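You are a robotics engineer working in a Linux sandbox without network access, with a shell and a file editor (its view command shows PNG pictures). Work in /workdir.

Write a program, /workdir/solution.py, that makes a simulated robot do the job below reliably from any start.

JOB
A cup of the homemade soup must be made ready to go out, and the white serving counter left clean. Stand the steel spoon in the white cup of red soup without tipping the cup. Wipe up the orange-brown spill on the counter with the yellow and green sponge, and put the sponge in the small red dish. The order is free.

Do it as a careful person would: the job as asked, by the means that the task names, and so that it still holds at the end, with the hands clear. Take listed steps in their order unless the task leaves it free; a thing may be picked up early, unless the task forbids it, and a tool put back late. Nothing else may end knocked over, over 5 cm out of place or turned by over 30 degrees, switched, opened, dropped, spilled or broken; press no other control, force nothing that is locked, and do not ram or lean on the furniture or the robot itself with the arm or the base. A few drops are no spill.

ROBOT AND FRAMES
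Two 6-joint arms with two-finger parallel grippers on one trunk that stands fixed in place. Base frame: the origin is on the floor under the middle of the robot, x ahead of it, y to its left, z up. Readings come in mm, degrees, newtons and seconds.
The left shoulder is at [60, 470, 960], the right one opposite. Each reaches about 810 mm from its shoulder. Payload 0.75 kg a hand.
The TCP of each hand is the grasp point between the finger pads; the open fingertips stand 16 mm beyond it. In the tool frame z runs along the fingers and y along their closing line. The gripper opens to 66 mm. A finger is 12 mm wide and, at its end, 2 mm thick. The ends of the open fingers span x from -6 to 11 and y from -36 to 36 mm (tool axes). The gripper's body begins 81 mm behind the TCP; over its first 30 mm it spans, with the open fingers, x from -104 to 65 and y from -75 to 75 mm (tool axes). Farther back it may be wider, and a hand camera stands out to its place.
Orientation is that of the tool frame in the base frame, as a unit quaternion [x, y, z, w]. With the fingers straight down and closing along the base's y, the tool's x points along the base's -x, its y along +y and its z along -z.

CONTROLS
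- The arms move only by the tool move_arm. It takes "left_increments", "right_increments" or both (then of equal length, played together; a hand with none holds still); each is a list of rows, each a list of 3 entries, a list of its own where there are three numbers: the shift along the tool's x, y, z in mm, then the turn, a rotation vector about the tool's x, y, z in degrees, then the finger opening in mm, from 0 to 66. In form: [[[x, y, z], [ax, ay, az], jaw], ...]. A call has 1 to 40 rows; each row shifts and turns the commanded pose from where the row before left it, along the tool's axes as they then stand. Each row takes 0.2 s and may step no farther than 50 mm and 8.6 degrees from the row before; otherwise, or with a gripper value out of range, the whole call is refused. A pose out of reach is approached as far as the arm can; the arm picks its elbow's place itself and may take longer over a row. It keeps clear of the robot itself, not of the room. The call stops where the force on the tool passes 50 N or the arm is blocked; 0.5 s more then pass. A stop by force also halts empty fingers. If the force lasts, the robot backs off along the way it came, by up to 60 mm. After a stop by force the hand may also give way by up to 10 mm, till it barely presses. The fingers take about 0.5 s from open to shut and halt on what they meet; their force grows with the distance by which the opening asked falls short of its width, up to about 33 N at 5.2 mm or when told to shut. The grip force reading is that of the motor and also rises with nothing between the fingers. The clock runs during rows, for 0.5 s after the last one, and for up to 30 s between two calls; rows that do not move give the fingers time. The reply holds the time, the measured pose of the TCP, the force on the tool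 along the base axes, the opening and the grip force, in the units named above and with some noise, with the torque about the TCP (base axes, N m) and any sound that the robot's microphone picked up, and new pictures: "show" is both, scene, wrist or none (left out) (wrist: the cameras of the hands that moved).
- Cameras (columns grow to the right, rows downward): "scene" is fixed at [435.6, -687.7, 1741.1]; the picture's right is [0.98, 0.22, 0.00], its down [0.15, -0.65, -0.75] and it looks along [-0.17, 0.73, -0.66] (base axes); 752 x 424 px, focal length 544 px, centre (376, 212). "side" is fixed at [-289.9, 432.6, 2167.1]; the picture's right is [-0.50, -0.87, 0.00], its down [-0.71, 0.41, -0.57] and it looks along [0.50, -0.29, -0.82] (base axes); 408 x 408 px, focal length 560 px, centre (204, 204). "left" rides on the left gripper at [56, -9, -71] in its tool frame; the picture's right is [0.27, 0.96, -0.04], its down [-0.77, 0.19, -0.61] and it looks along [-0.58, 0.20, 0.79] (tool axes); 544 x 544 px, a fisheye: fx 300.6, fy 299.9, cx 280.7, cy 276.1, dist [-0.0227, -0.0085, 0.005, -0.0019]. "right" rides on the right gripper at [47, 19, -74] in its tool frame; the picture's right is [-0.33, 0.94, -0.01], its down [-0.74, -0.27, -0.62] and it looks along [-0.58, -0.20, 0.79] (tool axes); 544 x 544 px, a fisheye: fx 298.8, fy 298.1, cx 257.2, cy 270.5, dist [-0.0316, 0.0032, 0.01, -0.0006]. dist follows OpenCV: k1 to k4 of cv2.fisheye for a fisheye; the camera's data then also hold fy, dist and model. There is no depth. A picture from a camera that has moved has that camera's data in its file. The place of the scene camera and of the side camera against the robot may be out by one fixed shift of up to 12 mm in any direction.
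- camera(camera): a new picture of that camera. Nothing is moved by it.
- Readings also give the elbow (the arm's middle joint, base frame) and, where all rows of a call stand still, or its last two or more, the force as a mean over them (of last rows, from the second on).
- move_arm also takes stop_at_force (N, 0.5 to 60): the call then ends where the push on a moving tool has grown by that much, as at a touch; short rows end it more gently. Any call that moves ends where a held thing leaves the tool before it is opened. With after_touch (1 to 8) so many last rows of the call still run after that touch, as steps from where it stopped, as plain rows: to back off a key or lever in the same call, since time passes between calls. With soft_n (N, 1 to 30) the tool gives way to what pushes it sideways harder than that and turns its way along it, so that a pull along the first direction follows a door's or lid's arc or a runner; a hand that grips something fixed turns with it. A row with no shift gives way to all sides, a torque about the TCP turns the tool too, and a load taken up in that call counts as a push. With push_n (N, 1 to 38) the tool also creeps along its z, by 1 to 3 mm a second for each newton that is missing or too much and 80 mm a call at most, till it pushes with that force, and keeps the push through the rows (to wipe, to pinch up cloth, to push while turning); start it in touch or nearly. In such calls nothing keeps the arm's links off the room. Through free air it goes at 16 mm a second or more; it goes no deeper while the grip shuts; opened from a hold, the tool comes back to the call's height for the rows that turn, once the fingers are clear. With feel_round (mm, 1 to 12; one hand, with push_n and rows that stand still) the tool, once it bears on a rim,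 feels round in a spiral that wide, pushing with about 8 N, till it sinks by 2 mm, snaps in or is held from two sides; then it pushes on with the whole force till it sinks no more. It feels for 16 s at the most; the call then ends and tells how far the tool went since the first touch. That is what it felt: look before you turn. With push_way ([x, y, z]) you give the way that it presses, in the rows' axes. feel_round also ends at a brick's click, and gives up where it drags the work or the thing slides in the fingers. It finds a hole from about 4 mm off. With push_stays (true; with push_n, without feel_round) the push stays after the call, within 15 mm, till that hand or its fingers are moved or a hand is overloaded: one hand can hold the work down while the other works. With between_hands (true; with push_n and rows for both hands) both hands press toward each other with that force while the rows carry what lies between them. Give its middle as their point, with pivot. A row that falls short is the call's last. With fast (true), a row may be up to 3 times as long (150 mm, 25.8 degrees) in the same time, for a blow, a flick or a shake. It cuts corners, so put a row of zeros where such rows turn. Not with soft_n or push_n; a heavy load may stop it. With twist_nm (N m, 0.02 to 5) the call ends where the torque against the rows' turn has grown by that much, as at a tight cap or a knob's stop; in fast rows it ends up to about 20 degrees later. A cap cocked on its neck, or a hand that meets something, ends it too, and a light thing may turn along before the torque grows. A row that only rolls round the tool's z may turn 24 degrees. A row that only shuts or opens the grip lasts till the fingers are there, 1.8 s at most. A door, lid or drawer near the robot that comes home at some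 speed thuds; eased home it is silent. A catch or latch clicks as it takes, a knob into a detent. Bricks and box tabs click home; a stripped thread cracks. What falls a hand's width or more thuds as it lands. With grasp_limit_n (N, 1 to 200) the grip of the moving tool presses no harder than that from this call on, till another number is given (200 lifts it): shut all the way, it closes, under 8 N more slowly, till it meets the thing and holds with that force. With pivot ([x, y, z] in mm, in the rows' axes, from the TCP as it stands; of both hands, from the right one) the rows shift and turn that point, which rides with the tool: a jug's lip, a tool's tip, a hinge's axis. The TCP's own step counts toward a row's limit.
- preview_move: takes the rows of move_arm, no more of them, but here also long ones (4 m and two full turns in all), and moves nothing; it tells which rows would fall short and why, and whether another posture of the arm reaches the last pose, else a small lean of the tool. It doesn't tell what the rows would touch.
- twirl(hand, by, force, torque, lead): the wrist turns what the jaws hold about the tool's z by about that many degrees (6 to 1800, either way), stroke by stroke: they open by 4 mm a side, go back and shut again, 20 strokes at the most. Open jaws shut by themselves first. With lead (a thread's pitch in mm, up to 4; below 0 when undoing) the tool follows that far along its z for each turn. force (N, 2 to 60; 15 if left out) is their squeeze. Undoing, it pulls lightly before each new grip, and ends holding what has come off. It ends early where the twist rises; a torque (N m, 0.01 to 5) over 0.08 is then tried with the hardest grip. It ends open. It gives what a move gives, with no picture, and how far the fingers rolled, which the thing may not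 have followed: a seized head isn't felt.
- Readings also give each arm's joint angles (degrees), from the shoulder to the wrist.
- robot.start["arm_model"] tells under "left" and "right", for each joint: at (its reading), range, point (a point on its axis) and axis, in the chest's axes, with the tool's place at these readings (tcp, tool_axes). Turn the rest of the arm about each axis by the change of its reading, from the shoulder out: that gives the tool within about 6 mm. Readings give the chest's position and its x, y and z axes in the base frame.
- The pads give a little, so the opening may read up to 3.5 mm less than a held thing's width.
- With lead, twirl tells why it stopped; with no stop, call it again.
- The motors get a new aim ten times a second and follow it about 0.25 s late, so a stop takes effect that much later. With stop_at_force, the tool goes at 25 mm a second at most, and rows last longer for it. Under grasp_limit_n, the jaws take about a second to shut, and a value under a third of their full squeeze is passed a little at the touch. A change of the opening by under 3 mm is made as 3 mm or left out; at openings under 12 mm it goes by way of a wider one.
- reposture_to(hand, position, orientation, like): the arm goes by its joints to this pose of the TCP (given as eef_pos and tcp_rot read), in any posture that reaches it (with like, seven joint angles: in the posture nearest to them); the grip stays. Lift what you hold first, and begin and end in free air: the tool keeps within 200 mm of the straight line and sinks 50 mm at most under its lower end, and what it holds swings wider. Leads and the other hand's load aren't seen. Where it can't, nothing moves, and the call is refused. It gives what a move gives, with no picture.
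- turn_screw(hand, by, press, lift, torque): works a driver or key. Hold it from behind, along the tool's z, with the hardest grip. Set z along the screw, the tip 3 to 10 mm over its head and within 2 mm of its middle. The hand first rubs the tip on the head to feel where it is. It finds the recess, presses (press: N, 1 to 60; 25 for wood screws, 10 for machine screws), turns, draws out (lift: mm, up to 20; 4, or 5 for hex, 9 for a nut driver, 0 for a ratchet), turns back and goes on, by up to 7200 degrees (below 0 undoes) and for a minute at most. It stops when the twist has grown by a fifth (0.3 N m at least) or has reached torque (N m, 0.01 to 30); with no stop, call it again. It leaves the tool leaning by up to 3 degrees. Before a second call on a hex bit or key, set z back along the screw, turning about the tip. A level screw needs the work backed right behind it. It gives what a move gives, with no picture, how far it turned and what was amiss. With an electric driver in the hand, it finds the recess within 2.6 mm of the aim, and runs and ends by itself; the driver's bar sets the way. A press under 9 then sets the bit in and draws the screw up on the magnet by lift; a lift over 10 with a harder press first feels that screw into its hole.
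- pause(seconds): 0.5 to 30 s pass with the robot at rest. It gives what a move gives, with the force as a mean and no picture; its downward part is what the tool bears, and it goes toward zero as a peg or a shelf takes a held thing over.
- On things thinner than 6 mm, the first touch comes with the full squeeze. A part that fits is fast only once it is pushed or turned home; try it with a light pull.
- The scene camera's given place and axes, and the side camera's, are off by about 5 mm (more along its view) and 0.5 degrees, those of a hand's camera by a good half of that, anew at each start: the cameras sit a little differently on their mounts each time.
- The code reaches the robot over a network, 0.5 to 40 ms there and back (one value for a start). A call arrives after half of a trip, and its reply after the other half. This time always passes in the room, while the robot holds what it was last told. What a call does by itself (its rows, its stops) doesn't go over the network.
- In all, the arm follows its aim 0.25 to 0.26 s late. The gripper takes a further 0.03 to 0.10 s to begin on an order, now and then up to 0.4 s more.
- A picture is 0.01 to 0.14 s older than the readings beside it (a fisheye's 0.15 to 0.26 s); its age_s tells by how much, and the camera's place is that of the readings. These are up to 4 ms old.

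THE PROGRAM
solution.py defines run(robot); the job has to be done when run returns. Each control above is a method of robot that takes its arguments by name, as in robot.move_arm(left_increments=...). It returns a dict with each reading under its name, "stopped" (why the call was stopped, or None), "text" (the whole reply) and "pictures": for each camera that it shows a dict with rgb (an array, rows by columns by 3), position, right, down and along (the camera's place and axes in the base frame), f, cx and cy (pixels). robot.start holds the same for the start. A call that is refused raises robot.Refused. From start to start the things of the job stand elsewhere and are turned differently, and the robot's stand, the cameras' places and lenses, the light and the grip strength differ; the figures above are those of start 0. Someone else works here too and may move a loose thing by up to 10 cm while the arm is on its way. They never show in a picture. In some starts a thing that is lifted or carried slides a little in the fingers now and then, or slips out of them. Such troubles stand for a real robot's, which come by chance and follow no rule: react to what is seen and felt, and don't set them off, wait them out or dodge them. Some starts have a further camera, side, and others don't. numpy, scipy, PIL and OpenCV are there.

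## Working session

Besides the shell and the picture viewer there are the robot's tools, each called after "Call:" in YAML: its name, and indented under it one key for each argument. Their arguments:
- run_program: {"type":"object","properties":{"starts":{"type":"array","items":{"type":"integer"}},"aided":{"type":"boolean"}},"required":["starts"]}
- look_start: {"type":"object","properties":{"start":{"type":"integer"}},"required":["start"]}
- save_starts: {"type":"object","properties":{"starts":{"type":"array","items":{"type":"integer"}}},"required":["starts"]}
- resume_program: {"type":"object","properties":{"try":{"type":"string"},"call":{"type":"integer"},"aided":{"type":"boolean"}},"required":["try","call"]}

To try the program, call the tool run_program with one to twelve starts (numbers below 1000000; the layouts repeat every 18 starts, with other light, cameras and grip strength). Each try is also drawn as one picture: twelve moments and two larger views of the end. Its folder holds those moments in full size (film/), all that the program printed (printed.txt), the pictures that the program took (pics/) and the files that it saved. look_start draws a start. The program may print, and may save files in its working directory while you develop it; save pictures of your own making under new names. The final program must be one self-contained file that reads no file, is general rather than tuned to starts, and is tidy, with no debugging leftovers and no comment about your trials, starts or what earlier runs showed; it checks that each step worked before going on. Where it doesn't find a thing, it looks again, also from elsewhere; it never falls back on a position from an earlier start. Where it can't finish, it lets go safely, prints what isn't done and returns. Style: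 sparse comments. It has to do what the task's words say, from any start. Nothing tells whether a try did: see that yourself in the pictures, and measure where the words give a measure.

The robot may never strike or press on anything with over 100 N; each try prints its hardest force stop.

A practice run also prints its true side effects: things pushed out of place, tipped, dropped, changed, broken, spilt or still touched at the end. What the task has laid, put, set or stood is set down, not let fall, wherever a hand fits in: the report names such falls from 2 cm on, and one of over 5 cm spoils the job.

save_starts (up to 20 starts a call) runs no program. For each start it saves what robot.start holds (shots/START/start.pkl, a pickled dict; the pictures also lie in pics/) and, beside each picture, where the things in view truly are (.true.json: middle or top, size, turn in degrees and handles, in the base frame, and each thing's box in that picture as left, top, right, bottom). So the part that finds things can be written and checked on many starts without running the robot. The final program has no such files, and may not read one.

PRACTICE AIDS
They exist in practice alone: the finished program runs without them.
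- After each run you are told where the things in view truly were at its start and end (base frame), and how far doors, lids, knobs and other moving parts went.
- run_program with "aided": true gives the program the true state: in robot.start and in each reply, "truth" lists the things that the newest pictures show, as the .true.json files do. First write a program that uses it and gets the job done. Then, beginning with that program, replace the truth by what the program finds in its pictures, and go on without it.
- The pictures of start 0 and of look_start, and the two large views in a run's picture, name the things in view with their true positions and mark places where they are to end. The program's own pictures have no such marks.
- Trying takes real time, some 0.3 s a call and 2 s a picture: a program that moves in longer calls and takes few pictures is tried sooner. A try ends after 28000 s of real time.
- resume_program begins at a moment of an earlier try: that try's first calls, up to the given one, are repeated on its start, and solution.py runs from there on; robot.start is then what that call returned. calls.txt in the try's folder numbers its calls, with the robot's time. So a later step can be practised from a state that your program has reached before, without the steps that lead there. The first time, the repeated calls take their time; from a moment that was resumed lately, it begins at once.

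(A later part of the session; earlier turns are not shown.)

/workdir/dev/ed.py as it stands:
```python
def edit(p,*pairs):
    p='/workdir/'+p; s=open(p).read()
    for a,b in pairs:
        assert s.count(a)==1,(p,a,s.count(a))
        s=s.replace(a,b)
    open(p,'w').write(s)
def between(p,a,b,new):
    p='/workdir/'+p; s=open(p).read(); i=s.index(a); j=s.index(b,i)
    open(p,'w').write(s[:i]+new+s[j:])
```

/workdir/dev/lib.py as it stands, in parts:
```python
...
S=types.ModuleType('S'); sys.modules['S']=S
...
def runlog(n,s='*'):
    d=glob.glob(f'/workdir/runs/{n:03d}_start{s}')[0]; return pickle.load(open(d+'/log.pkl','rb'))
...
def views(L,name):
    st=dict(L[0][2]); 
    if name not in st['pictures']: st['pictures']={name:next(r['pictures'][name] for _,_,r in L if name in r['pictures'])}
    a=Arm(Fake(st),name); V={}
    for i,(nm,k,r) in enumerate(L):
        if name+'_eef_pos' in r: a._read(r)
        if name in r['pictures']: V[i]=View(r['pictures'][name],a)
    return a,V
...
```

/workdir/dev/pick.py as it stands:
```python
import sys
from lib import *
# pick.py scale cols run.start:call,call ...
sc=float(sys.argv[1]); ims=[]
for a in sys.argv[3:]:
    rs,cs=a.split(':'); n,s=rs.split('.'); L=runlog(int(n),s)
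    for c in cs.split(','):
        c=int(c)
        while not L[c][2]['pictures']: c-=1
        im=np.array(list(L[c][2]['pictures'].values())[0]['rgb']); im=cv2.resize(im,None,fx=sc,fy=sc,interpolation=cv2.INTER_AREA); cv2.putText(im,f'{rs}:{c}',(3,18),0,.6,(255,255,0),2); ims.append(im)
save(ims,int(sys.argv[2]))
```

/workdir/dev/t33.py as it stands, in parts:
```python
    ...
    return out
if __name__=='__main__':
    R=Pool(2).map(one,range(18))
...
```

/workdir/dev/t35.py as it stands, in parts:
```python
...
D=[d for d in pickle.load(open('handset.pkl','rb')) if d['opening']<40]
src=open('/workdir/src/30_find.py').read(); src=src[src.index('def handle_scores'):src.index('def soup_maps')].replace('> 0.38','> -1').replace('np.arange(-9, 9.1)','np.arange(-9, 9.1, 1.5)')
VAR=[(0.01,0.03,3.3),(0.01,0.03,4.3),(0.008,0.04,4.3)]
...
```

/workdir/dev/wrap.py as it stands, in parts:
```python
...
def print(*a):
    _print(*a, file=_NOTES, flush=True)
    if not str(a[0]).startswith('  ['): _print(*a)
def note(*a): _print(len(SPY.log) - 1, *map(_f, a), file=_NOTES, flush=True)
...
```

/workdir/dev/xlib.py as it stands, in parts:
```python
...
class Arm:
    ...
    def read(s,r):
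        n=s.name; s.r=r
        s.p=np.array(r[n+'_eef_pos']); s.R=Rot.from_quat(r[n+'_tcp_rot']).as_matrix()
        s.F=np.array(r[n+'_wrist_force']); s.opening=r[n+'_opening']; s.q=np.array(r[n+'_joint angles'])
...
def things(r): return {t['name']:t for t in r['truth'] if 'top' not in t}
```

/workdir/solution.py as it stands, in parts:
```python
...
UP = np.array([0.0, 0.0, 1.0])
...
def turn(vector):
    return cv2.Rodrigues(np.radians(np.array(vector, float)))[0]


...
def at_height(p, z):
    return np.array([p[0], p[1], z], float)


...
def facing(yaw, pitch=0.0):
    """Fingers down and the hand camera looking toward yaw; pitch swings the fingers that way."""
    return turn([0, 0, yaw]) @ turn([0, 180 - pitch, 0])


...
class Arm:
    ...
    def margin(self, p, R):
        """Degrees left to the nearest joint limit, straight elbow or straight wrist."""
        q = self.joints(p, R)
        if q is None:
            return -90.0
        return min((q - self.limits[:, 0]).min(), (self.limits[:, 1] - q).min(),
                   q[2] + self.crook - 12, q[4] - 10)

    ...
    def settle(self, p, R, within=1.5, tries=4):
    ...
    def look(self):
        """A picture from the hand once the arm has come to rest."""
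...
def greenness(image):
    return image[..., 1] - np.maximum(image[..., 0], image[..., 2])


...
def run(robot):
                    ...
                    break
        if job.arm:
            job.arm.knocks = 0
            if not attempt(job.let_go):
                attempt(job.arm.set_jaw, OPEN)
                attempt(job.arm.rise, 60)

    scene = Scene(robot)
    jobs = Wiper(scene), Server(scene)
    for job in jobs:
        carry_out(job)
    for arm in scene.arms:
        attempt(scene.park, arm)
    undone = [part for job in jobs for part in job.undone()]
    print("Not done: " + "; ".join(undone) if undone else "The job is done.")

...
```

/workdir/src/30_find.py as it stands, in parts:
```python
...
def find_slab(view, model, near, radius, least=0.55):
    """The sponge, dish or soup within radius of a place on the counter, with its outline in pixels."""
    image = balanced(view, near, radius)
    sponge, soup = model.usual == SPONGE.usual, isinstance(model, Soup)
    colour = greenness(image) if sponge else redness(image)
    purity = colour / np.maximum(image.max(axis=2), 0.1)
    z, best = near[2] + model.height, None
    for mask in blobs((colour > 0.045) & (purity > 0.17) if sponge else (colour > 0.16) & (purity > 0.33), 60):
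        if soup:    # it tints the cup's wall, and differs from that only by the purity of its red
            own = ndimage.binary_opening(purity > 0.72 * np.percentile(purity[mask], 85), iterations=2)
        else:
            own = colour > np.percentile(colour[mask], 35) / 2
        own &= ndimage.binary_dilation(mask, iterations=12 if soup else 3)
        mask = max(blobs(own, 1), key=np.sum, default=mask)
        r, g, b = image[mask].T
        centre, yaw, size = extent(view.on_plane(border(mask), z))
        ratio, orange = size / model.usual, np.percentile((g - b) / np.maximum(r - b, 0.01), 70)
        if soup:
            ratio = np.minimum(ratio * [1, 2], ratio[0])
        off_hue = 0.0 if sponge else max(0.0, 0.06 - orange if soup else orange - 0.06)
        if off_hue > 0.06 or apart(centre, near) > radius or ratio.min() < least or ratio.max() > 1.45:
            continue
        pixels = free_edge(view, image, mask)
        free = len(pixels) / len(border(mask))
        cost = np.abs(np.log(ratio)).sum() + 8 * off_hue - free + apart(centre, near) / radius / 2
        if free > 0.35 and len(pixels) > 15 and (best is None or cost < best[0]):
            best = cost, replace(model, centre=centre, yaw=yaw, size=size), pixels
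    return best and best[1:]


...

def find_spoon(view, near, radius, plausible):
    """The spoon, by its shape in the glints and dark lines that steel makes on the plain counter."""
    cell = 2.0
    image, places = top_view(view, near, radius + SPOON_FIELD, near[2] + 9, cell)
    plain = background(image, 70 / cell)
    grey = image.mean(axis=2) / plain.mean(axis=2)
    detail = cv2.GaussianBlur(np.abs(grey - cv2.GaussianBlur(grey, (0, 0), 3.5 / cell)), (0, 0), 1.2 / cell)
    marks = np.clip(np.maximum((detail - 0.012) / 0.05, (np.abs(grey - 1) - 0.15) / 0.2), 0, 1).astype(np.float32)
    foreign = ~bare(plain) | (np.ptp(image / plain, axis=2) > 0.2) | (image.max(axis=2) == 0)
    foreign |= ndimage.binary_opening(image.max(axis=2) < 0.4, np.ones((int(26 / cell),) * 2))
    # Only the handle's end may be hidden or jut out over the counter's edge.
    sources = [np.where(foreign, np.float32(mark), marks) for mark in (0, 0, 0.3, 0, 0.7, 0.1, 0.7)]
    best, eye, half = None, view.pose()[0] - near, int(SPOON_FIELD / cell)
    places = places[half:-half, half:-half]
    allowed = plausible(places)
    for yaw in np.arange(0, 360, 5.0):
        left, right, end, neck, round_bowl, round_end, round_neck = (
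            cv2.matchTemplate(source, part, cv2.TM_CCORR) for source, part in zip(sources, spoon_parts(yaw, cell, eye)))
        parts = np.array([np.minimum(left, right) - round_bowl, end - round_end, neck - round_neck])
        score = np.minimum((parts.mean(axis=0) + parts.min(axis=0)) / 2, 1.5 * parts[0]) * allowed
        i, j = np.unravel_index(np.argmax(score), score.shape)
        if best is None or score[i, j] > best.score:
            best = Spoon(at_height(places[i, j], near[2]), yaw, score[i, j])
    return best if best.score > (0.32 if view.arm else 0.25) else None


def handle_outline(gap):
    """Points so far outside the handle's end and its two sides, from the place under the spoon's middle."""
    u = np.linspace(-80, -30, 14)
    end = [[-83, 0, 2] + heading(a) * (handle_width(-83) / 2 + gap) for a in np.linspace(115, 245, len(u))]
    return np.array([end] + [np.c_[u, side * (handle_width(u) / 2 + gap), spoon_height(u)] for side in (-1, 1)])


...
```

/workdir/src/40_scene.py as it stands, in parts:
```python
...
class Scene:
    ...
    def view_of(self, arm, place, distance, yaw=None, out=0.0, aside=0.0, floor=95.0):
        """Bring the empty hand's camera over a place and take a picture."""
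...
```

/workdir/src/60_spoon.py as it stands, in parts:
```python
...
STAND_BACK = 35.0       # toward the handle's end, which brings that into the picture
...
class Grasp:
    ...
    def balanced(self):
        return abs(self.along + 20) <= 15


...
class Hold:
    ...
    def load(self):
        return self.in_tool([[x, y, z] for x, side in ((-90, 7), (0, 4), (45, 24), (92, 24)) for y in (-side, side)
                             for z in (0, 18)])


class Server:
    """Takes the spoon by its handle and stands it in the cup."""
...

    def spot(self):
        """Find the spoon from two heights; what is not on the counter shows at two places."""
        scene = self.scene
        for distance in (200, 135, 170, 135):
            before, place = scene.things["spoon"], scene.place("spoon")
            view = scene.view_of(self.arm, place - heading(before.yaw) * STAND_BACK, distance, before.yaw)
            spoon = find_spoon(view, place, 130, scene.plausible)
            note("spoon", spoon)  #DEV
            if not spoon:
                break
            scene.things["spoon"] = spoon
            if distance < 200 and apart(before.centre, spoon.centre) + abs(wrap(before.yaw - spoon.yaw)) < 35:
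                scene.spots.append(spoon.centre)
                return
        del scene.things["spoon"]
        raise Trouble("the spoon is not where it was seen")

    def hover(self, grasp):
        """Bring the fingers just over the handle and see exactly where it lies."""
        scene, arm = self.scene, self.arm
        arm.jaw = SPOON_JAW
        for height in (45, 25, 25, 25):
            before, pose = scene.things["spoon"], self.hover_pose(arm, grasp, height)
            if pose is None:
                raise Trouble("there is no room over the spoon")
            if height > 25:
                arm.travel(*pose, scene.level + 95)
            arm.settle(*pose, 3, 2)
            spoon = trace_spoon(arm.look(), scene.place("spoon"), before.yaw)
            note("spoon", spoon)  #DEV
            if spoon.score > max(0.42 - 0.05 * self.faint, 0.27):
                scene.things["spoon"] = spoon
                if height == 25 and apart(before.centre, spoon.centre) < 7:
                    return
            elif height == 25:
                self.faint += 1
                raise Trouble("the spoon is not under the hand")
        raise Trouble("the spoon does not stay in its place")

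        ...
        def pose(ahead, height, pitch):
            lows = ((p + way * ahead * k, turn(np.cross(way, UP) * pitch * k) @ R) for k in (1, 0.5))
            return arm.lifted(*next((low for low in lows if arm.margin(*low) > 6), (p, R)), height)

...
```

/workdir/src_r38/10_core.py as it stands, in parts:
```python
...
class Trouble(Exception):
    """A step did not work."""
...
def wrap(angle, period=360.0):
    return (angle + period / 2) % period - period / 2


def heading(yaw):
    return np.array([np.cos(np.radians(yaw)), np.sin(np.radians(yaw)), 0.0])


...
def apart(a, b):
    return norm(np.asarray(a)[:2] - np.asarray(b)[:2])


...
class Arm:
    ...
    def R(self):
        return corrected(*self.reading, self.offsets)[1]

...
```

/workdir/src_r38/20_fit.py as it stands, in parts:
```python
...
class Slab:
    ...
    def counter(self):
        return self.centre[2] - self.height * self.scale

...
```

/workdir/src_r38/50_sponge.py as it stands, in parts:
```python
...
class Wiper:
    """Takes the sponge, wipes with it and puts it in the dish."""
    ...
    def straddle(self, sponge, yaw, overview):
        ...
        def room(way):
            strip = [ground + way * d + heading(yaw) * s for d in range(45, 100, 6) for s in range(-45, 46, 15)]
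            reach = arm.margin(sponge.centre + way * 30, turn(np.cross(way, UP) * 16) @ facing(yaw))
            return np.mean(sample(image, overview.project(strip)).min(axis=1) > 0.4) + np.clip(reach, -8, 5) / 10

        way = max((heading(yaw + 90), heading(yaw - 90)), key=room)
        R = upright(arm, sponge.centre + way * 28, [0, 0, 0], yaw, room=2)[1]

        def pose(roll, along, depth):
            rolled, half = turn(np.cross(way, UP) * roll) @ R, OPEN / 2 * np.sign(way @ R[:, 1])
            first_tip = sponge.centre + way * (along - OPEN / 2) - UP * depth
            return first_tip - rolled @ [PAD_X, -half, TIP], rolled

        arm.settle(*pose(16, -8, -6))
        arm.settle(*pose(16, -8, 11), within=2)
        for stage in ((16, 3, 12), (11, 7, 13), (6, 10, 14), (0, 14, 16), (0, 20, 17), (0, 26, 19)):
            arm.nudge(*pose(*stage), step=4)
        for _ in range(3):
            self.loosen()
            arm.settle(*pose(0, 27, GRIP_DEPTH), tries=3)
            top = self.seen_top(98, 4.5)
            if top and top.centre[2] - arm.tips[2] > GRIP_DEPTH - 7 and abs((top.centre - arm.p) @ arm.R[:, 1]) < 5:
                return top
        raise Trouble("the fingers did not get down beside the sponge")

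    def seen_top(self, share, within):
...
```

View /workdir/dev/a.png

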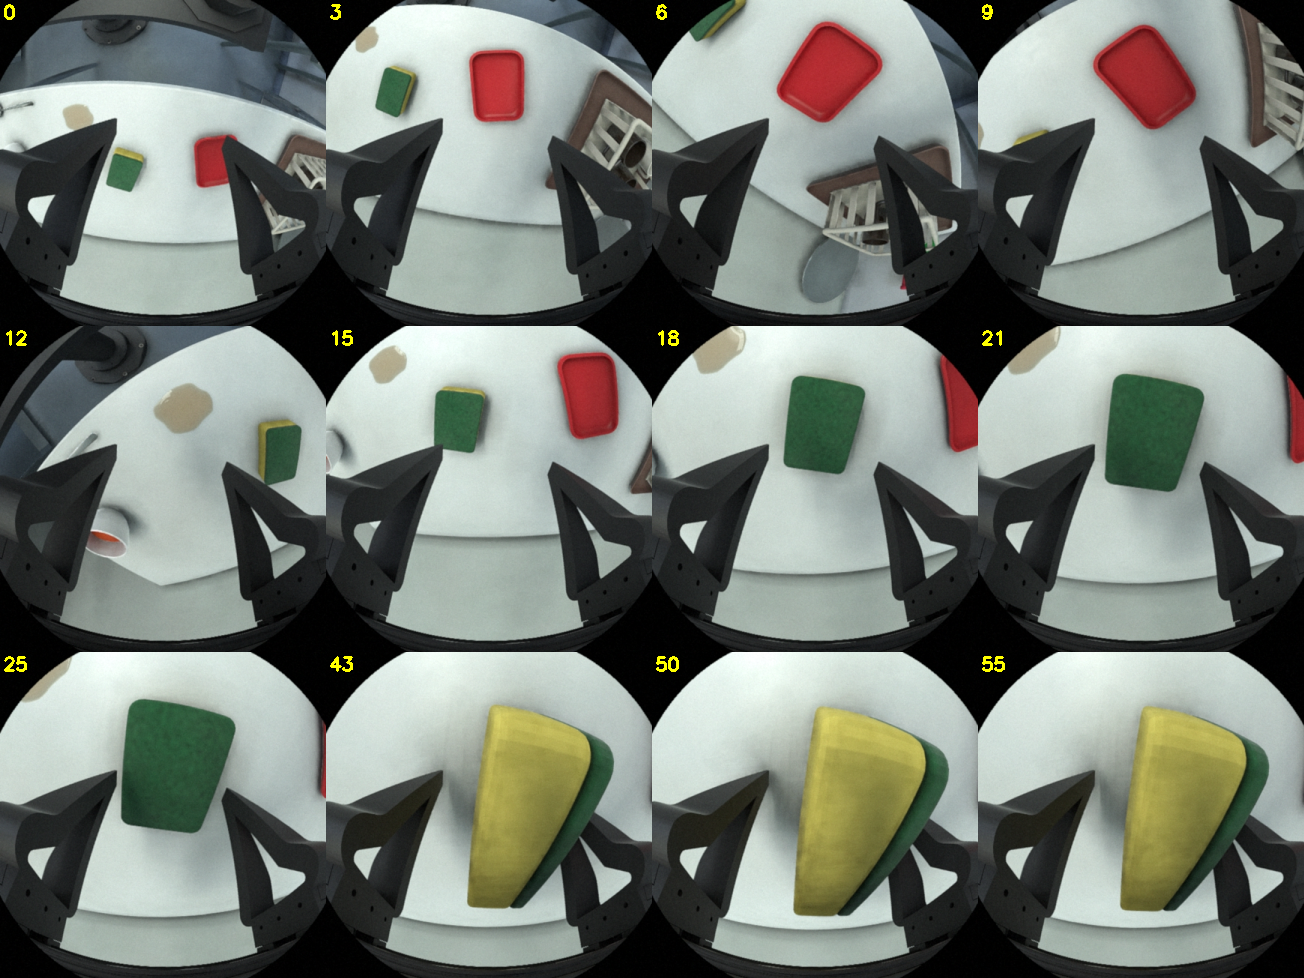

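```bash
cd /workdir/dev && cat t41.py; python3 t41.py 40,69,24,44; grep -n "sponge" ../runs/040_start69/printed.txt | head -5; cat forcelay.py
```

```text
from lib import *
def dump(n,s,a,b):
    L=runlog(n,s); print('==',n,s)
    for i in range(a,b):
        nm,k,r=L[i]
        T=[t for t in r.get('truth') or [] if t['name']=='soup spoon']
        if nm=='move_arm':
            h='left' if 'left_increments' in k else 'right'
            print(i,r['clock'],len(k[h+'_increments']),'jaw',k[h+'_increments'][-1][2],r[h+'_opening'],r[h+'_finger_force'],r[h+'_eef_pos'],(r['stopped'] or '')[:200])
        elif T: print(i,'   true',T[0]['centre'],T[0]['tilt'])
import sys
for a in sys.argv[1:]: dump(*map(int,a.split(',')))
== 40 69
24 27.5 1 jaw 66.0 65.9 0.0 [513.7, 328.7, 980.4] 
25    true [381.0, 18.0, 932.0] 0
26 29.2 5 jaw 66.0 65.9 0.0 [512.1, 312.2, 982.6] 
27 30.4 3 jaw 66.0 65.9 0.0 [509.4, 313.5, 979.7] 
28 31.5 3 jaw 66.0 65.9 0.1 [509.3, 313.7, 979.7] 
29 32.6 3 jaw 66.0 65.9 0.0 [509.0, 315.1, 981.0] 
30 33.9 4 jaw 66.0 65.9 0.0 [510.1, 314.7, 965.6] 
31 35.9 7 jaw 66.0 65.9 0.1 [510.6, 323.8, 958.4] 
32 37.2 4 jaw 66.0 65.9 0.2 [513.9, 332.8, 960.4] 
33 38.3 3 jaw 66.0 65.9 0.1 [516.2, 336.6, 959.1] 
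34 39.6 4 jaw 66.0 65.9 0.0 [516.3, 341.7, 950.1] 
35 41.0 4 jaw 66.0 65.9 0.0 [518.3, 347.6, 952.2] 
36 42.3 4 jaw 66.0 65.9 0.1 [518.3, 353.2, 950.5] 
37 43.4 2 jaw 58.0 57.9 0.1 [518.1, 353.9, 950.5] 
38 44.6 2 jaw 66.0 65.9 0.2 [517.5, 354.9, 950.4] 
39 45.7 3 jaw 66.0 65.9 0.0 [519.5, 355.3, 947.3] 
40 46.8 3 jaw 66.0 65.9 0.0 [519.5, 355.3, 947.2] 
41 47.9 3 jaw 66.0 65.9 0.1 [519.5, 355.3, 947.1] 
42 48.7 1 jaw 66.0 65.9 0.1 [519.5, 355.3, 947.1] 
43    true [381.0, 18.0, 932.0] 0
2:shifted sponge [-10.7  76.9   0. ]
3:Trouble: the fingers did not get down beside the sponge
4:Trouble: the sponge cannot be measured
5:Trouble: the sponge cannot be measured
6:Trouble: the sponge cannot be measured

_below, _hold_from, _take = Server.soup_below, Server.hold_from, Server.take
def _forced_below(self, view):
    if not hasattr(self, 'laid'):
        self.laid = self.unfit = True
        raise Trouble("forced lay down")
    return _below(self, view)
def _forced_take(self):
    if self.draws: return _take(self)
    Server.hold_from = lambda s, g: None
    try: _take(self)
    finally: Server.hold_from = _hold_from
Server.soup_below, Server.take = _forced_below, _forced_take
_rng = np.random.default_rng()
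def _shift(scene, name):
    d = heading(_rng.uniform(-100, 100) if name != 'cup' else _rng.uniform(0, 360)) * _rng.uniform(50, 95)
    scene.things[name] = replace(scene.things[name], centre=scene.things[name].centre + d)
    print('shifted', name, d)
_survey, _stand = Wiper.survey, Server.stand
def _s(self):
    _survey(self); _shift(self.scene, 'dish'); _shift(self.scene, 'sponge')
def _t(self):
    if hasattr(self, 'laid') and not hasattr(self, 'sh'):
        self.sh = 1; _shift(self.scene, 'cup')
    _stand(self)
Wiper.survey, Server.stand = _s, _t
```

```bash
cd /workdir/dev && cat > t47.py <<'E'
from lib import *
import re
rows=[]
for d in sorted(glob.glob('/workdir/runs/0[34]*_start*')):
    n=int(d.split('/')[-1][:3])
    if n<int(sys.argv[1]) or not os.path.exists(d+'/log.pkl'): continue
    L=pickle.load(open(d+'/log.pkl','rb'))
    ii=[i for i,(nm,k,r) in enumerate(L) if nm=='move_arm' and list(k.values())[0][-1][2]==58]
    if not ii: continue
    i=ii[0]; h='left' if 'left_increments' in L[i][1] else 'right'
    j=next(j for j in range(i,len(L)) if L[j][0]=='camera')
    def tips(c):
        r=L[c][2]; p=np.array(r[h+'_eef_pos']); R=Rotation.from_quat(r[h+'_tcp_rot']).as_matrix()
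        return np.array([p+R@[2.5,s*33,16] for s in (-1,1)])
    ref=tips(j-1); t0=tips(i-7); first=int(np.argmin(t0[:,2]))
    w=[t for t in L[0][2]['truth'] if t['name']=='sponge']
    dep=np.array([ref[:,2]+23-tips(c)[:,2] for c in range(i-7,i)])
    tops=len([l for l in open(d+'/notes.txt').read().split(' w ')[0].split('\n') if ' top ' in l])
    print(d[14:],w and sorted(w[0]['size'])[1],'near',dep[:,first].round().astype(int),'far',dep[:,1-first].round().astype(int),tops)
E
python3 t47.py 35
```

```text
Traceback (most recent call last):
  File "/workdir/dev/t47.py", line 19, in <module>
    print(d[14:],w and sorted(w[0]['size'])[1],'near',dep[:,first].round().astype(int),'far',dep[:,1-first].round().astype(int),tops)
                              ~~~~^^^^^^^^
KeyError: 'size'
```

```bash
cd /workdir/dev && python3 -c "
from lib import *
L=runlog(40,69)
print([t for t in L[0][2]['truth'] if t['name']=='sponge'])"; 
```

```text
[{'name': 'sponge', 'centre': [510.0, 331.0, 939.0], 'corners': [[559.0, 351.0, 940.0], [473.0, 369.0, 952.0], [461.0, 311.0, 926.0], [547.0, 293.0, 926.0]], 'top_z': 955.0}]
```

```bash
cd /workdir/dev && sed -i "s/w and sorted(w\[0\]\['size'\])\[1\]/w and round(min(apart(w[0]['corners'][0],w[0]['corners'][k]) for k in (1,3)))/" t47.py && python3 t47.py 35
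```

```text
035_start10 58 near [ 8  8 11 12 15 17 18] far [-10 -10  -2   5  14  17  18] 1
035_start18 60 near [16 18 17 16 16 17 20] far [-3  0  4  9 16 18 20] 1
035_start22 60 near [ 7  8 10 11 17 17 18] far [-11 -10  -3   4  16  17  18] 1
035_start24 58 near [12 18 13 14 17 17 21] far [-7 -1  0  7 17 17 21] 1
035_start27 61 near [ 6  5  7  8 11 15 14] far [-13 -14  -6   1  11  16  15] 1
035_start28 58 near [ 8  9 10 12 16 17 18] far [-11  -9  -3   5  16  17  18] 1
035_start29 60 near [ 8  9 12 14 17 18 21] far [-11  -9  -1   7  17  19  21] 1
035_start30 62 near [ 6 13 11 11 12 18 20] far [-11  -5  -2   5  13  18  20] 1
035_start31 61 near [ 8 11 12 11 12 18 18] far [-11  -8  -2   4  12  18  18] 1
035_start32 60 near [10 12 14 13 16 17 19] far [-8 -7  1  6 16 17 19] 1
035_start33 59 near [11 13 11 15 13 17 19] far [-7 -4 -1  8 13 17 19] 1
035_start6 58 near [10 11 12 14 15 16 18] far [-9 -8 -1  7 15 16 18] 1
037_start30 62 near [10 10 11 11 12 19 19] far [-8 -8 -1  5 13 19 19] 1
037_start31 61 near [10 12 13 13 14 19 19] far [-8 -6  0  6 14 19 19] 1
037_start36 60 near [15 17 15 14 15 16 19] far [-4 -1  2  8 15 16 19] 1
037_start37 62 near [13 15 15 14 13 17 18] far [-5 -3  2  7 13 18 19] 1
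037_start38 59 near [ 9 10 10 12 16 16 17] far [-9 -8 -3  5 15 16 17] 1
037_start39 62 near [11 12 13 13 14 20 21] far [-7 -6  1  6 15 20 21] 1
037_start40 60 near [ 6  8  9 10 14 16 18] far [-11 -10  -3   4  15  16  18] 1
037_start41 59 near [ 9 11 11 14 16 17 19] far [-9 -7 -1  8 16 18 19] 1
037_start42 58 near [11 18 12 13 15 18 20] far [-8 -1 -1  6 15 19 20] 1
037_start43 58 near [10  9 12 12 15 15 18] far [ -8 -10  -1   5  14  15  18] 1
037_start44 62 near [12 11 13 13 15 20 20] far [-7 -8 -1  6 15 20 20] 1
037_start45 61 near [ 9 11 13 13 15 19 21] far [-9 -7  0  6 15 20 21] 1
038_start37 62 near [13 15 15 14 14 17 19] far [-5 -4  2  7 14 18 19] 1
038_start45 61 near [11 12 12 14 16 19 20] far [-7 -6  0  7 16 20 20] 1
038_start46 58 near [ 7  9 11 14 17 17 20] far [-11  -9  -2   6  16  17  20] 1
038_start47 60 near [ 6  4  8 10 14 14 17] far [-13 -16  -5   2  13  14  17] 1
038_start48 62 near [10 10  9 11 12 16 22] far [-8 -7 -3  5 13 16 22] 1
038_start49 61 near [12 14 13 14 17 18 19] far [-6 -4  1  7 17 18 19] 1
038_start50 60 near [14 13 14 15 17 16 20] far [-5 -5  2  8 17 16 20] 1
038_start51 59 near [11 16 13 12 14 16 16] far [-7 -2  1  5 15 17 17] 1
038_start52 60 near [13 13 13 12 13 18 21] far [-6 -5  1  6 14 19 21] 1
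038_start53 57 near [13 14 15 15 17 17 20] far [-6 -5  2  8 17 18 20] 1
038_start54 60 near [15 15 14 14 15 15 18] far [-3 -4  1  7 14 15 19] 1
038_start55 62 near [14 15 16 15 14 18 19] far [-4 -4  3  8 14 18 19] 1
039_start45 61 near [ 9 11 13 12 15 20 19] far [-9 -7  0  5 15 21 19] 1
039_start50 60 near [13 13 15 15 16 17 20] far [-5 -5  2  8 16 17 21] 1
039_start54 60 near [14 15 16 16 16 18 20] far [-4 -3  3 10 16 18 21] 1
039_start55 62 near [14 17 16 15 14 17 20] far [-4 -1  3  8 14 17 21] 1
039_start56 59 near [ 9 10 11 12 15 16 18] far [-9 -8 -2  5 15 17 18] 1
039_start57 62 near [13 14 14 14 15 17 22] far [-5 -4  1  7 16 17 22] 1
039_start58 60 near [ 7  8 10 13 15 16 19] far [-10  -9  -2   6  15  17  20] 1
039_start59 59 near [ 9 11 11 11 15 16 17] far [-9 -7 -2  5 15 16 17] 1
039_start60 58 near [10 17 14 13 17 17 19] far [-8 -1  1  6 17 17 20] 1
039_start61 58 near [11 10 13 13 14 16 18] far [-7 -8  0  7 14 17 18] 1
039_start62 62 near [ 9  9 12 12 13 18 18] far [ -9 -10  -1   5  13  18  18] 1
039_start63 61 near [ 8 10 12 13 15 19 20] far [-10  -8  -1   6  15  20  20] 1
040_start64 58 near [ 9  9 10 12 15 18 18] far [-10  -9  -2   5  15  18  19] 1
040_start65 60 near [ 7  8 12 14 15 19 19] far [-12 -11  -1   7  15  19  19] 1
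040_start66 62 near [11 15 11 11 13 16 22] far [-7 -3 -1  5 14 17 22] 1
040_start67 61 near [11 13 14 14 15 20 19] far [-8 -6  2  6 15 21 19] 1
040_start68 60 near [11 13 13 14 15 16 18] far [-7 -6  1  8 16 17 18] 1
040_start69 59 near [13 20 16 15 20 18 20] far [-5  2  3  7 20 18 19] 6
040_start70 60 near [13 18 14 13 13 21 20] far [-5 -1  1  6 14 21 20] 1
040_start75 62 near [11 12 13 13 15 17 20] far [-7 -6  1  6 15 17 20] 1
040_start76 60 near [ 8  8  9 11 15 15 19] far [-10 -10  -4   4  15  16  19] 1
040_start77 59 near [11 13 15 15 16 19 19] far [-6 -5  2  8 16 20 20] 1
040_start80 62 near [10  9 11 12 12 17 17] far [ -9 -10  -3   4  12  17  17] 1
```

```bash
cd /workdir/dev && python3 pick.py 0.8 3 40.75:165,178,195,208 38.55:140; sed -n '/draw/,$p' ../runs/040_start75/notes.txt | head -30; grep -n -B3 -A3 "not where" ../runs/039_start57/notes.txt
```

```text
145 draw [-13.9 78.8 0.0] 2 6.07
Trouble: the spoon had to be drawn to a better place first
156 release 2.11 [-48.3 21.2 71.6 28.9 39.3 127.2]
159 cup 1  [462.9 53.9 1023.3] 77.0 [78.1 84.5] [0.0 -0.5 -0.5 0.6 0.8 -0.3] miss 1.45 0.74
159 cup 1  [462.9 53.9 1023.3] 55.5 [78.1 84.5] [0.0 -0.5 -0.5 0.6 0.8 -0.3] miss 1.45 0.74
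159 cup 1 mouth [463.9 53.7 1026.3] 55.5 [78.4 84.7] [0.0 -0.0 -0.3 0.6 0.8 -0.4] miss 0.36 0.06
159 release 2.01 [-48.2 21.1 71.5 28.8 39.3 127.4]
162 cup 2  [462.5 57.2 1026.0] 55.5 [78.3 84.8] [0.0 -0.1 -0.6 0.7 1.2 -0.3] miss 2.42 0.25
162 cup 2 mouth [463.1 53.6 1025.5] 55.5 [78.4 84.7] [0.0 -0.1 -0.3 0.5 0.9 -0.4] miss 0.40 0.04
165 spoon None
Trouble: the spoon is not where it was seen
169 release 2.03 [-48.3 21.1 71.8 29.1 39.1 127.1]
172 cup 1  [462.1 55.7 1024.0] 73.4 [78.3 84.7] [0.0 -0.3 -0.4 0.5 0.9 -0.4] miss 1.68 0.22
172 cup 1  [462.1 55.7 1024.0] 55.5 [78.3 84.7] [0.0 -0.3 -0.4 0.5 0.9 -0.4] miss 1.68 0.22
172 cup 1 mouth [463.3 53.9 1026.1] 55.5 [78.4 84.8] [0.0 -0.0 -0.2 0.5 1.0 -0.4] miss 0.41 0.06
172 release 2.01 [-48.3 21.0 71.7 29.0 39.1 127.3]
175 cup 2  [461.5 57.8 1025.4] 55.5 [78.2 85.0] [0.0 -0.1 -0.6 0.6 1.5 -0.3] miss 2.42 0.36
175 cup 2 mouth [462.3 53.6 1025.2] 55.5 [78.4 84.8] [0.0 -0.2 -0.3 0.4 1.0 -0.5] miss 0.46 0.04
178 spoon None
Trouble: the spoon is not where it was seen
186 release 2.03 [-48.4 21.0 72.0 29.3 38.9 127.1]
189 cup 1  [460.7 55.4 1023.9] 78.0 [78.3 84.8] [0.0 -0.4 -0.4 0.3 1.1 -0.5] miss 1.18 0.19
189 cup 1  [460.7 55.4 1023.9] 55.5 [78.3 84.8] [0.0 -0.4 -0.4 0.3 1.1 -0.5] miss 1.18 0.19
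189 cup 1 mouth [462.6 53.9 1025.5] 55.5 [78.5 84.9] [0.0 -0.1 -0.2 0.4 1.1 -0.5] miss 0.40 0.04
189 release 2.01 [-48.3 21.0 71.9 29.2 38.8 127.2]
192 cup 2  [460.9 58.0 1025.0] 55.5 [78.3 85.0] [0.0 -0.2 -0.5 0.5 1.7 -0.3] miss 3.21 0.35
192 cup 2 mouth [462.1 53.6 1025.0] 55.5 [78.5 84.9] [0.0 -0.2 -0.2 0.4 1.1 -0.5] miss 0.40 0.02
195 spoon None
Trouble: the spoon is not where it was seen
199 release 2.01 [-48.4 21.1 72.0 29.4 38.8 127.0]
45-112 cup 3  [455.5 56.9 1026.1] 138.7 [78.6 83.6] [0.0 -0.7 -0.1 1.7 1.0 2.7] miss 0.74 1.65
46-115 spoon ([366.1 131.1 989.2] 270.0 0.59)
47-118 spoon None
48:Trouble: the spoon is not where it was seen
49-126 cup 1  [465.2 55.4 1026.9] 61.1 [77.3 82.0] [-0.0 -0.2 0.1 1.2 0.1 0.4] miss 0.76 1.25
50-126 cup 1  [465.2 55.4 1026.9] 138.7 [77.3 82.0] [-0.0 -0.2 0.1 1.2 0.1 0.4] miss 0.76 1.25
51-129 cup 2  [464.5 56.6 1026.5] 61.1 [77.6 82.1] [-0.0 -0.4 0.2 1.1 0.3 0.5] miss 0.78 1.09
```

View /workdir/dev/a.png

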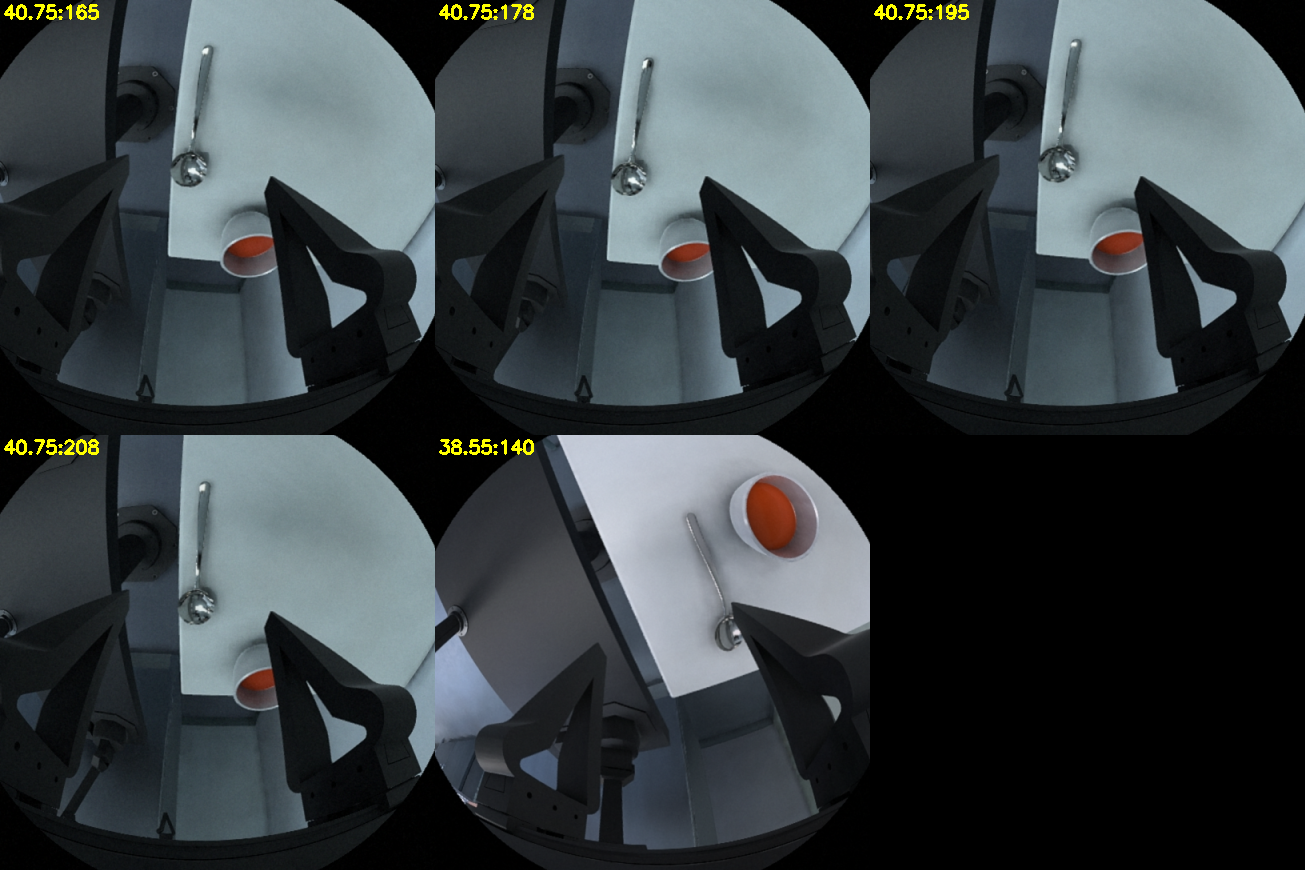

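```bash
cd /workdir/dev && cat t45.py | head -50; cat > t48.py <<'E'
from lib import *
import inspect
src=open('/workdir/src/30_find.py').read()
a=src.index('def find_spoon'); b=src.index('def handle_outline')
def variant(*subs):
    t=src[a:b].replace("return best if best.score > (0.32 if view.arm else 0.25) else None","return best")
    for o,n in subs:
        assert o in t; t=t.replace(o,n)
    g=dict(S.__dict__); exec(t,g); return g['find_spoon']
Vs=[variant(),variant(("(0, 0, 0.3, 0, 0.7, 0.1, 0.7)","(0.3, 0.3, 0.3, 0, 0.3, 0.1, 0.3)"))]
if __name__=='__main__':
  for n,s,cs in ((40,75,(165,178,195,208)),(38,55,(140,)),(39,57,(115,118))):
    L=runlog(n,s)
    for c in cs:
        h=list(L[c][2]['pictures'])[0]; arm,V=views(L,h)
        t=next(t for t in L[c][2]['truth'] if t['name']=='soup spoon'); p=np.array(t['centre'])-[0,0,9]
        print(n,s,c,[(round(r.score,2),(r.centre-p)[:2],wrap(r.yaw-t['yaw'])) for r in (f(V[c],p,130,lambda x:1) for f in Vs)])
E
python3 t48.py
```

```text
from lib import *
import re
from multiprocessing import Pool
cv2.setNumThreads(1)
O=types.ModuleType('O'); sys.modules['O']=O
exec(compile(''.join(open(f).read() for f in sorted(glob.glob('/workdir/src_r38/*.py'))),'O','exec'),O.__dict__)
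def one(d):
    L=pickle.load(open(d+'/log.pkl','rb')); N=open(d+'/notes.txt').read().split('\n'); out=[]
    ids=[int(l.split()[0]) for l in N if re.match(r'\d+ spoon',l)]
    z=next(t for _,_,r in L for t in r.get('truth') or [] if t['name']=='soup spoon')['foot_top_z'][0]
    tr={}; cur=None
    for i,(n,k,r) in enumerate(L):
        t=[t for t in r.get('truth') or [] if t['name']=='soup spoon' and 'centre' in t]
        if t: cur=t[0]
        tr[i]=cur
    items=[]
    for name in ('left','right'):
        try: a,V=views(L,name)
        except Exception: continue
        op=[i for i in sorted(V) if V[i].opening>60]
        for i in op:
            if i in ids or i in op[::4] or (d.endswith('54') and 170<i<240):
                v=V[i]; items.append((i,name,v,v.on_plane(v.project([12,0,200],True),z)[0],130 if i in ids else 320))
    F=[(i,c) for i,(n,k,r) in enumerate(L) for c in r['pictures'] if c in('scene','side')]
    for i,c in F[:2]+F[2:][-2:]: items.append((i,c,View(L[i][2]['pictures'][c]),np.array([400,200,z]),650))
    for i,c,v,near,rad in items:
        row=[d[15:]+':%d'%i,c in('scene','side')]
        for M in (O,S):
            s=M.find_spoon(v,near,rad); t=tr[i]
            ok=bool(s and t and apart(s.centre,t['centre'])<55 and abs(wrap(s.yaw-t['yaw']))<20)
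            row.append(0 if not s else s.score if ok else -s.score)
        out.append(row)
    return out
D=sorted(glob.glob('/workdir/runs/03[78]_*'))
R=sum(Pool(2).map(one,D),[]); pickle.dump(R,open('r45.pkl','wb'))
np.set_printoptions(precision=2)
for fixed in (False,True):
    A=np.array([r[2:] for r in R if r[1]==fixed]); print('fixed',fixed,len(A),'true',(A>0).sum(0),'false',(A<0).sum(0))
    print([(r[0],round(float(r[2]),2),round(float(r[3]),2)) for r in R if r[1]==fixed and np.sign(r[2])!=np.sign(r[3])])
40 75 165 [(np.float32(0.26), array([ 6., -8.]), np.float64(-170.0)), (np.float32(0.39), array([ 4., -8.]), np.float64(5.0))]
40 75 178 [(np.float32(0.32), array([  4., -10.]), np.float64(5.0)), (np.float32(0.42), array([ 4., -8.]), np.float64(5.0))]
40 75 195 [(np.float32(0.26), array([  4., -12.]), np.float64(5.0)), (np.float32(0.39), array([ 4., -6.]), np.float64(5.0))]
40 75 208 [(np.float32(0.29), array([  4., -10.]), np.float64(5.0)), (np.float32(0.39), array([ 4., -8.]), np.float64(5.0))]
38 55 140 [(np.float32(0.25), array([36., 90.]), np.float64(-56.0)), (np.float32(0.3), array([-12.,  16.]), np.float64(9.0))]
39 57 115 [(np.float32(0.63), array([2., 4.]), np.float64(5.0)), (np.float32(0.69), array([2., 4.]), np.float64(5.0))]
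39 57 118 [(np.float32(0.25), array([ 4., -6.]), np.float64(-160.0)), (np.float32(0.3), array([ 0., 10.]), np.float64(-160.0))]
```

```bash
cd /workdir/dev && python3 pick.py 1 2 39.57:115,118; cat > t49.py <<'E'
from t48 import *
import re
from multiprocessing import Pool
cv2.setNumThreads(1)
sub=("def find_spoon(view, near, radius, plausible):","def find_spoon(view, near, radius, plausible, yaws):"),("np.arange(0, 360, 5.0)","yaws")
F=[variant(*sub,("(0, 0, 0.3, 0, 0.7, 0.1, 0.7)",m)) for m in ("(0, 0, 0.3, 0, 0.7, 0.1, 0.7)","(0.3, 0.3, 0.3, 0, 0.3, 0.1, 0.3)","(0.3, 0.3, 0.3, 0, 0.1, 0.1, 0.1)","(0.2, 0.2, 0.2, 0.2, 0.2, 0.2, 0.2)")]
def one(d):
    rng=np.random.default_rng(1)
    L=pickle.load(open(d+'/log.pkl','rb')); N=open(d+'/notes.txt').read().split('\n'); out=[]
    ids=[int(l.split()[0]) for l in N if re.match(r'\d+ spoon',l)]
    for name in ('left','right'):
        try: a,V=views(L,name)
        except Exception: continue
        for i in [i for i in ids if i in V and V[i].opening>60][:8]:
            t=[t for t in L[i][2]['truth'] if t['name']=='soup spoon' and 'centre' in t]
            if not t or t[0]['tilt']>10: continue
            t=t[0]; p=np.array(t['centre'])-[0,0,9]
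            ys=np.arange(-15,16,5.)
            out.append((d[15:]+':%d'%i,1,[f(V[i],p,40,lambda x:1,t['yaw']+ys).score for f in F]))
            for k in range(3):
                q=p+heading(t['yaw']+rng.choice([-90,90])+rng.uniform(-30,30))*rng.uniform(90,130)
                out.append((d[15:]+':%d'%i,0,[f(V[i],q,40,lambda x:1,t['yaw']+ys).score for f in F]))
    return out
D=sorted(glob.glob('/workdir/runs/03[89]_*')+glob.glob('/workdir/runs/040_*')); D=[d for d in D if os.path.exists(d+'/log.pkl')]
R=sum(Pool(2).map(one,D),[])
np.set_printoptions(precision=2)
for k in (1,0):
    A=np.array([r[2] for r in R if r[1]==k]); print(k,len(A)); print(np.percentile(A,[0,1,3,10,50] if k else [50,90,97,99,100],axis=0))
print([(r[0],np.array(r[2])) for r in R if r[1] and r[2][0]<0.33])
E
time python3 t49.py
```

```text
1 127
[[-0.16  0.23  0.36  0.23]
 [-0.01  0.28  0.4   0.32]
 [ 0.25  0.39  0.41  0.39]
 [ 0.42  0.49  0.5   0.48]
 [ 0.6   0.63  0.66  0.64]]
0 381
[[-0.01  0.06  0.08  0.05]
 [ 0.05  0.16  0.23  0.13]
 [ 0.09  0.21  0.28  0.19]
 [ 0.13  0.22  0.32  0.22]
 [ 0.22  0.36  0.42  0.37]]
[('39_start57:118', array([-0.09,  0.27,  0.41,  0.31], dtype=float32)), ('40_start75:165', array([0.24, 0.39, 0.42, 0.39], dtype=float32)), ('40_start75:178', array([0.32, 0.42, 0.46, 0.44], dtype=float32)), ('40_start75:195', array([0.26, 0.39, 0.4 , 0.39], dtype=float32)), ('40_start75:208', array([0.29, 0.39, 0.41, 0.41], dtype=float32)), ('40_start75:229', array([0.21, 0.33, 0.4 , 0.33], dtype=float32)), ('40_start75:243', array([0.28, 0.41, 0.42, 0.41], dtype=float32)), ('40_start80:135', array([-0.16,  0.23,  0.36,  0.23], dtype=float32))]
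real	1m9.498s
user	2m3.959s
sys	0m2.904s
```

View /workdir/dev/a.png

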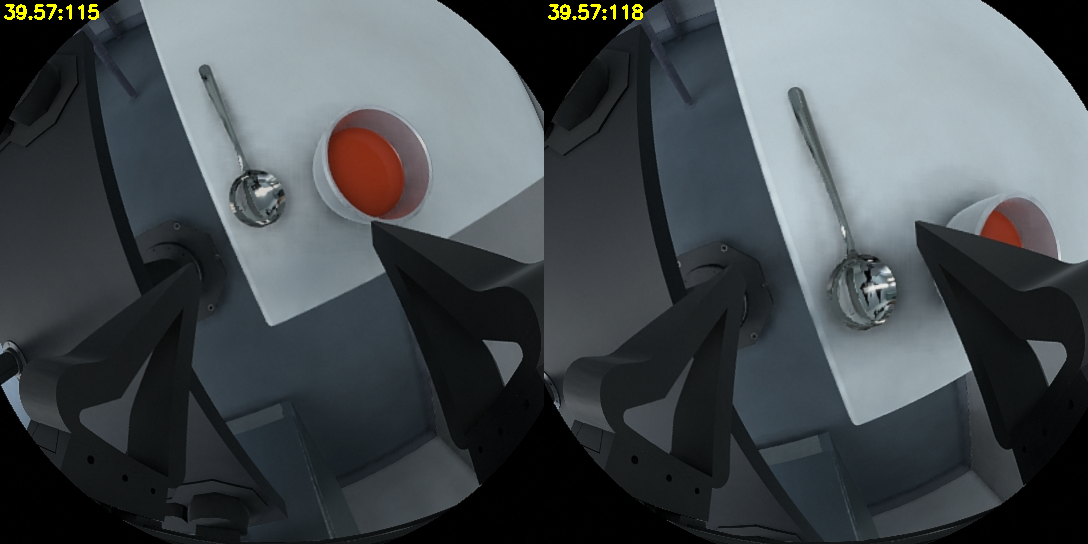

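```bash
cd /workdir && cp -r src src_r40 && cd dev && python3 - <<'E'
from ed import *
edit('src/30_find.py',
('''def find_spoon(view, near, radius, plausible):
    """The spoon, by its shape in the glints and dark lines that steel makes on the plain counter."""
''','''def find_spoon(view, near, radius, plausible, known_yaw=None):
    """The spoon, by its shape in the glints and dark lines that steel makes on the plain counter.

    With its yaw known, any part may be hidden or show against the floor; otherwise only the handle's end."""
'''),
('''    # Only the handle's end may be hidden or jut out over the counter's edge.
    sources = [np.where(foreign, np.float32(mark), marks) for mark in (0, 0, 0.3, 0, 0.7, 0.1, 0.7)]
''','''    if known_yaw is None:
        yaws, unseen, least = np.arange(0, 360, 5.0), (0, 0, 0.3, 0, 0.7, 0.1, 0.7), 0.32 if view.arm else 0.25
    else:
        yaws, unseen, least = known_yaw + np.arange(-15, 16, 5.0), (0.2,) * 7, 0.27
    sources = [np.where(foreign, np.float32(mark), marks) for mark in unseen]
'''),
("for yaw in np.arange(0, 360, 5.0):\n        left","for yaw in yaws:\n        left"),
("return best if best.score > (0.32 if view.arm else 0.25) else None","return best if best.score > least else None"))
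between('src/60_spoon.py','    def spot(self):','    def hover(self','''    def spot(self):
        """Find the spoon from two heights; what is not on the counter shows at two places."""
        scene, found, missed = self.scene, 0, 0
        for distance in (200, 135, 170, 135):
            before, place = scene.things["spoon"], scene.place("spoon")
            view = scene.view_of(self.arm, place - heading(before.yaw) * STAND_BACK, distance, before.yaw)
            spoon = (find_spoon(view, place, 130, scene.plausible)
                     or find_spoon(view, place, 40, scene.plausible, before.yaw))
            note("spoon", spoon)  #DEV
            if spoon:
                scene.things["spoon"], found = spoon, found + 1
                if found > 1 and apart(before.centre, spoon.centre) + abs(wrap(before.yaw - spoon.yaw)) < 35:
                    scene.spots.append(spoon.centre)
                    return
            elif missed:
                break
            else:
                missed += 1
        del scene.things["spoon"]
        raise Trouble("the spoon is not where it was seen")

''')
E
cat ed.py; sed -n '/def spot/,/def hover/p' ../src/60_spoon.py
```

```text
def edit(p,*pairs):
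    p='/workdir/'+p; s=open(p).read()
    for a,b in pairs:
        assert s.count(a)==1,(p,a,s.count(a))
        s=s.replace(a,b)
    open(p,'w').write(s)
def between(p,a,b,new):
    p='/workdir/'+p; s=open(p).read(); i=s.index(a); j=s.index(b,i)
    open(p,'w').write(s[:i]+new+s[j:])
    def spot(self):
        """Find the spoon from two heights; what is not on the counter shows at two places."""
        scene, found, missed = self.scene, 0, 0
        for distance in (200, 135, 170, 135):
            before, place = scene.things["spoon"], scene.place("spoon")
            view = scene.view_of(self.arm, place - heading(before.yaw) * STAND_BACK, distance, before.yaw)
            spoon = (find_spoon(view, place, 130, scene.plausible)
                     or find_spoon(view, place, 40, scene.plausible, before.yaw))
            note("spoon", spoon)  #DEV
            if spoon:
                scene.things["spoon"], found = spoon, found + 1
                if found > 1 and apart(before.centre, spoon.centre) + abs(wrap(before.yaw - spoon.yaw)) < 35:
                    scene.spots.append(spoon.centre)
                    return
            elif missed:
                break
            else:
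                missed += 1
        del scene.things["spoon"]
        raise Trouble("the spoon is not where it was seen")

    def hover(self, grasp):
```

```bash
cd /workdir/dev && python3 - <<'E'
from ed import *
edit('src/60_spoon.py',
('''        scene, found, missed = self.scene, 0, 0
        for distance in (200, 135, 170, 135):''','''        scene, found = self.scene, 0
        for looks, distance in enumerate((200, 135, 170, 135)):'''),
('''            elif missed:
                break
            else:
                missed += 1
''','''            elif looks > found:
                break
'''))
edit('src/50_sponge.py',
("turn(np.cross(way, UP) * 16) @ facing(yaw))","turn(np.cross(way, UP) * 22) @ facing(yaw))"),
('''        arm.settle(*pose(16, -8, -6))
        arm.settle(*pose(16, -8, 11), within=2)
        for stage in ((16, 3, 12), (11, 7, 13), (6, 10, 14), (0, 14, 16), (0, 20, 17), (0, 26, 19)):
''','''        roll = next((roll for roll in (22, 19) if arm.margin(*pose(roll, -8, -6)) > 1), 16)
        arm.settle(*pose(roll, -8, -6))
        arm.settle(*pose(roll, -8, 11), within=2)
        for stage in ((roll, 2, 11), (16, 5, 11), (11, 8, 12), (6, 11, 14), (0, 15, 16), (0, 21, 17), (0, 26, 19)):
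'''),
('''        raise Trouble("the fingers did not get down beside the sponge")
''','''        if self.is_on_its_side():
            for along, height in ((27, 19), (0, 22), (-20, 30)):    # the far finger tips it back
                arm.settle(*pose(0, along, -height), 3, 2)
        raise Trouble("the fingers did not get down beside the sponge")

    def is_on_its_side(self):
        image = balanced(self.arm.look(), at_height(self.arm.p, self.scene.level), 130)
        yellow = image[..., :2].min(axis=2) > np.maximum(1.6 * image[..., 2], 0.3)
        return yellow.sum() > max(15000, np.sum(greenness(image) > 0.04))
'''))
E
cat > t50.py <<'E'
from lib import *
for n,s,cs in ((40,69,(25,43,50,55,70)),(39,45,range(30,48)),(39,57,range(30,48)),(39,60,range(30,48))):
    L=runlog(n,s); arm,V=views(L,'left')
    for c in cs:
        if c not in V: continue
        v=V[c]; im=balanced(v,at_height(v.reading[0],v.reading[0][2]-24),130)
        print(n,s,c,(im[...,:2].min(axis=2)>np.maximum(1.6*im[...,2],.3)).sum(),(greenness(im)>.04).sum())
E
python3 t50.py; cd ..; ./build.sh; python3 - <<'E'
s=open('/workdir/solution.py').read()
o="for stage in ((roll, 2, 11), (16, 5, 11), (11, 8, 12), (6, 11, 14), (0, 15, 16), (0, 21, 17), (0, 26, 19)):"
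s=s.replace(o,"self.n=getattr(self,'n',0)+1\n        for stage in ((14, -3, 20), (11, 7, 18), (6, 10, 16), (0, 14, 20), (0, 20, 18), (0, 26, 19)) if self.n==1 else "+o[13:])
s=s.replace("jobs = Wiper(scene), Server(scene)","jobs = Wiper(scene),")
open('/workdir/solution.py','w').write(s)
E
python3 -m py_compile solution.py
```

```text
40 69 25 0 33581
40 69 43 45580 8022
40 69 50 50610 8187
40 69 55 47200 7911
40 69 70 22008 5713
39 45 44 0 62645
39 57 43 0 76851
39 60 43 0 57983
```

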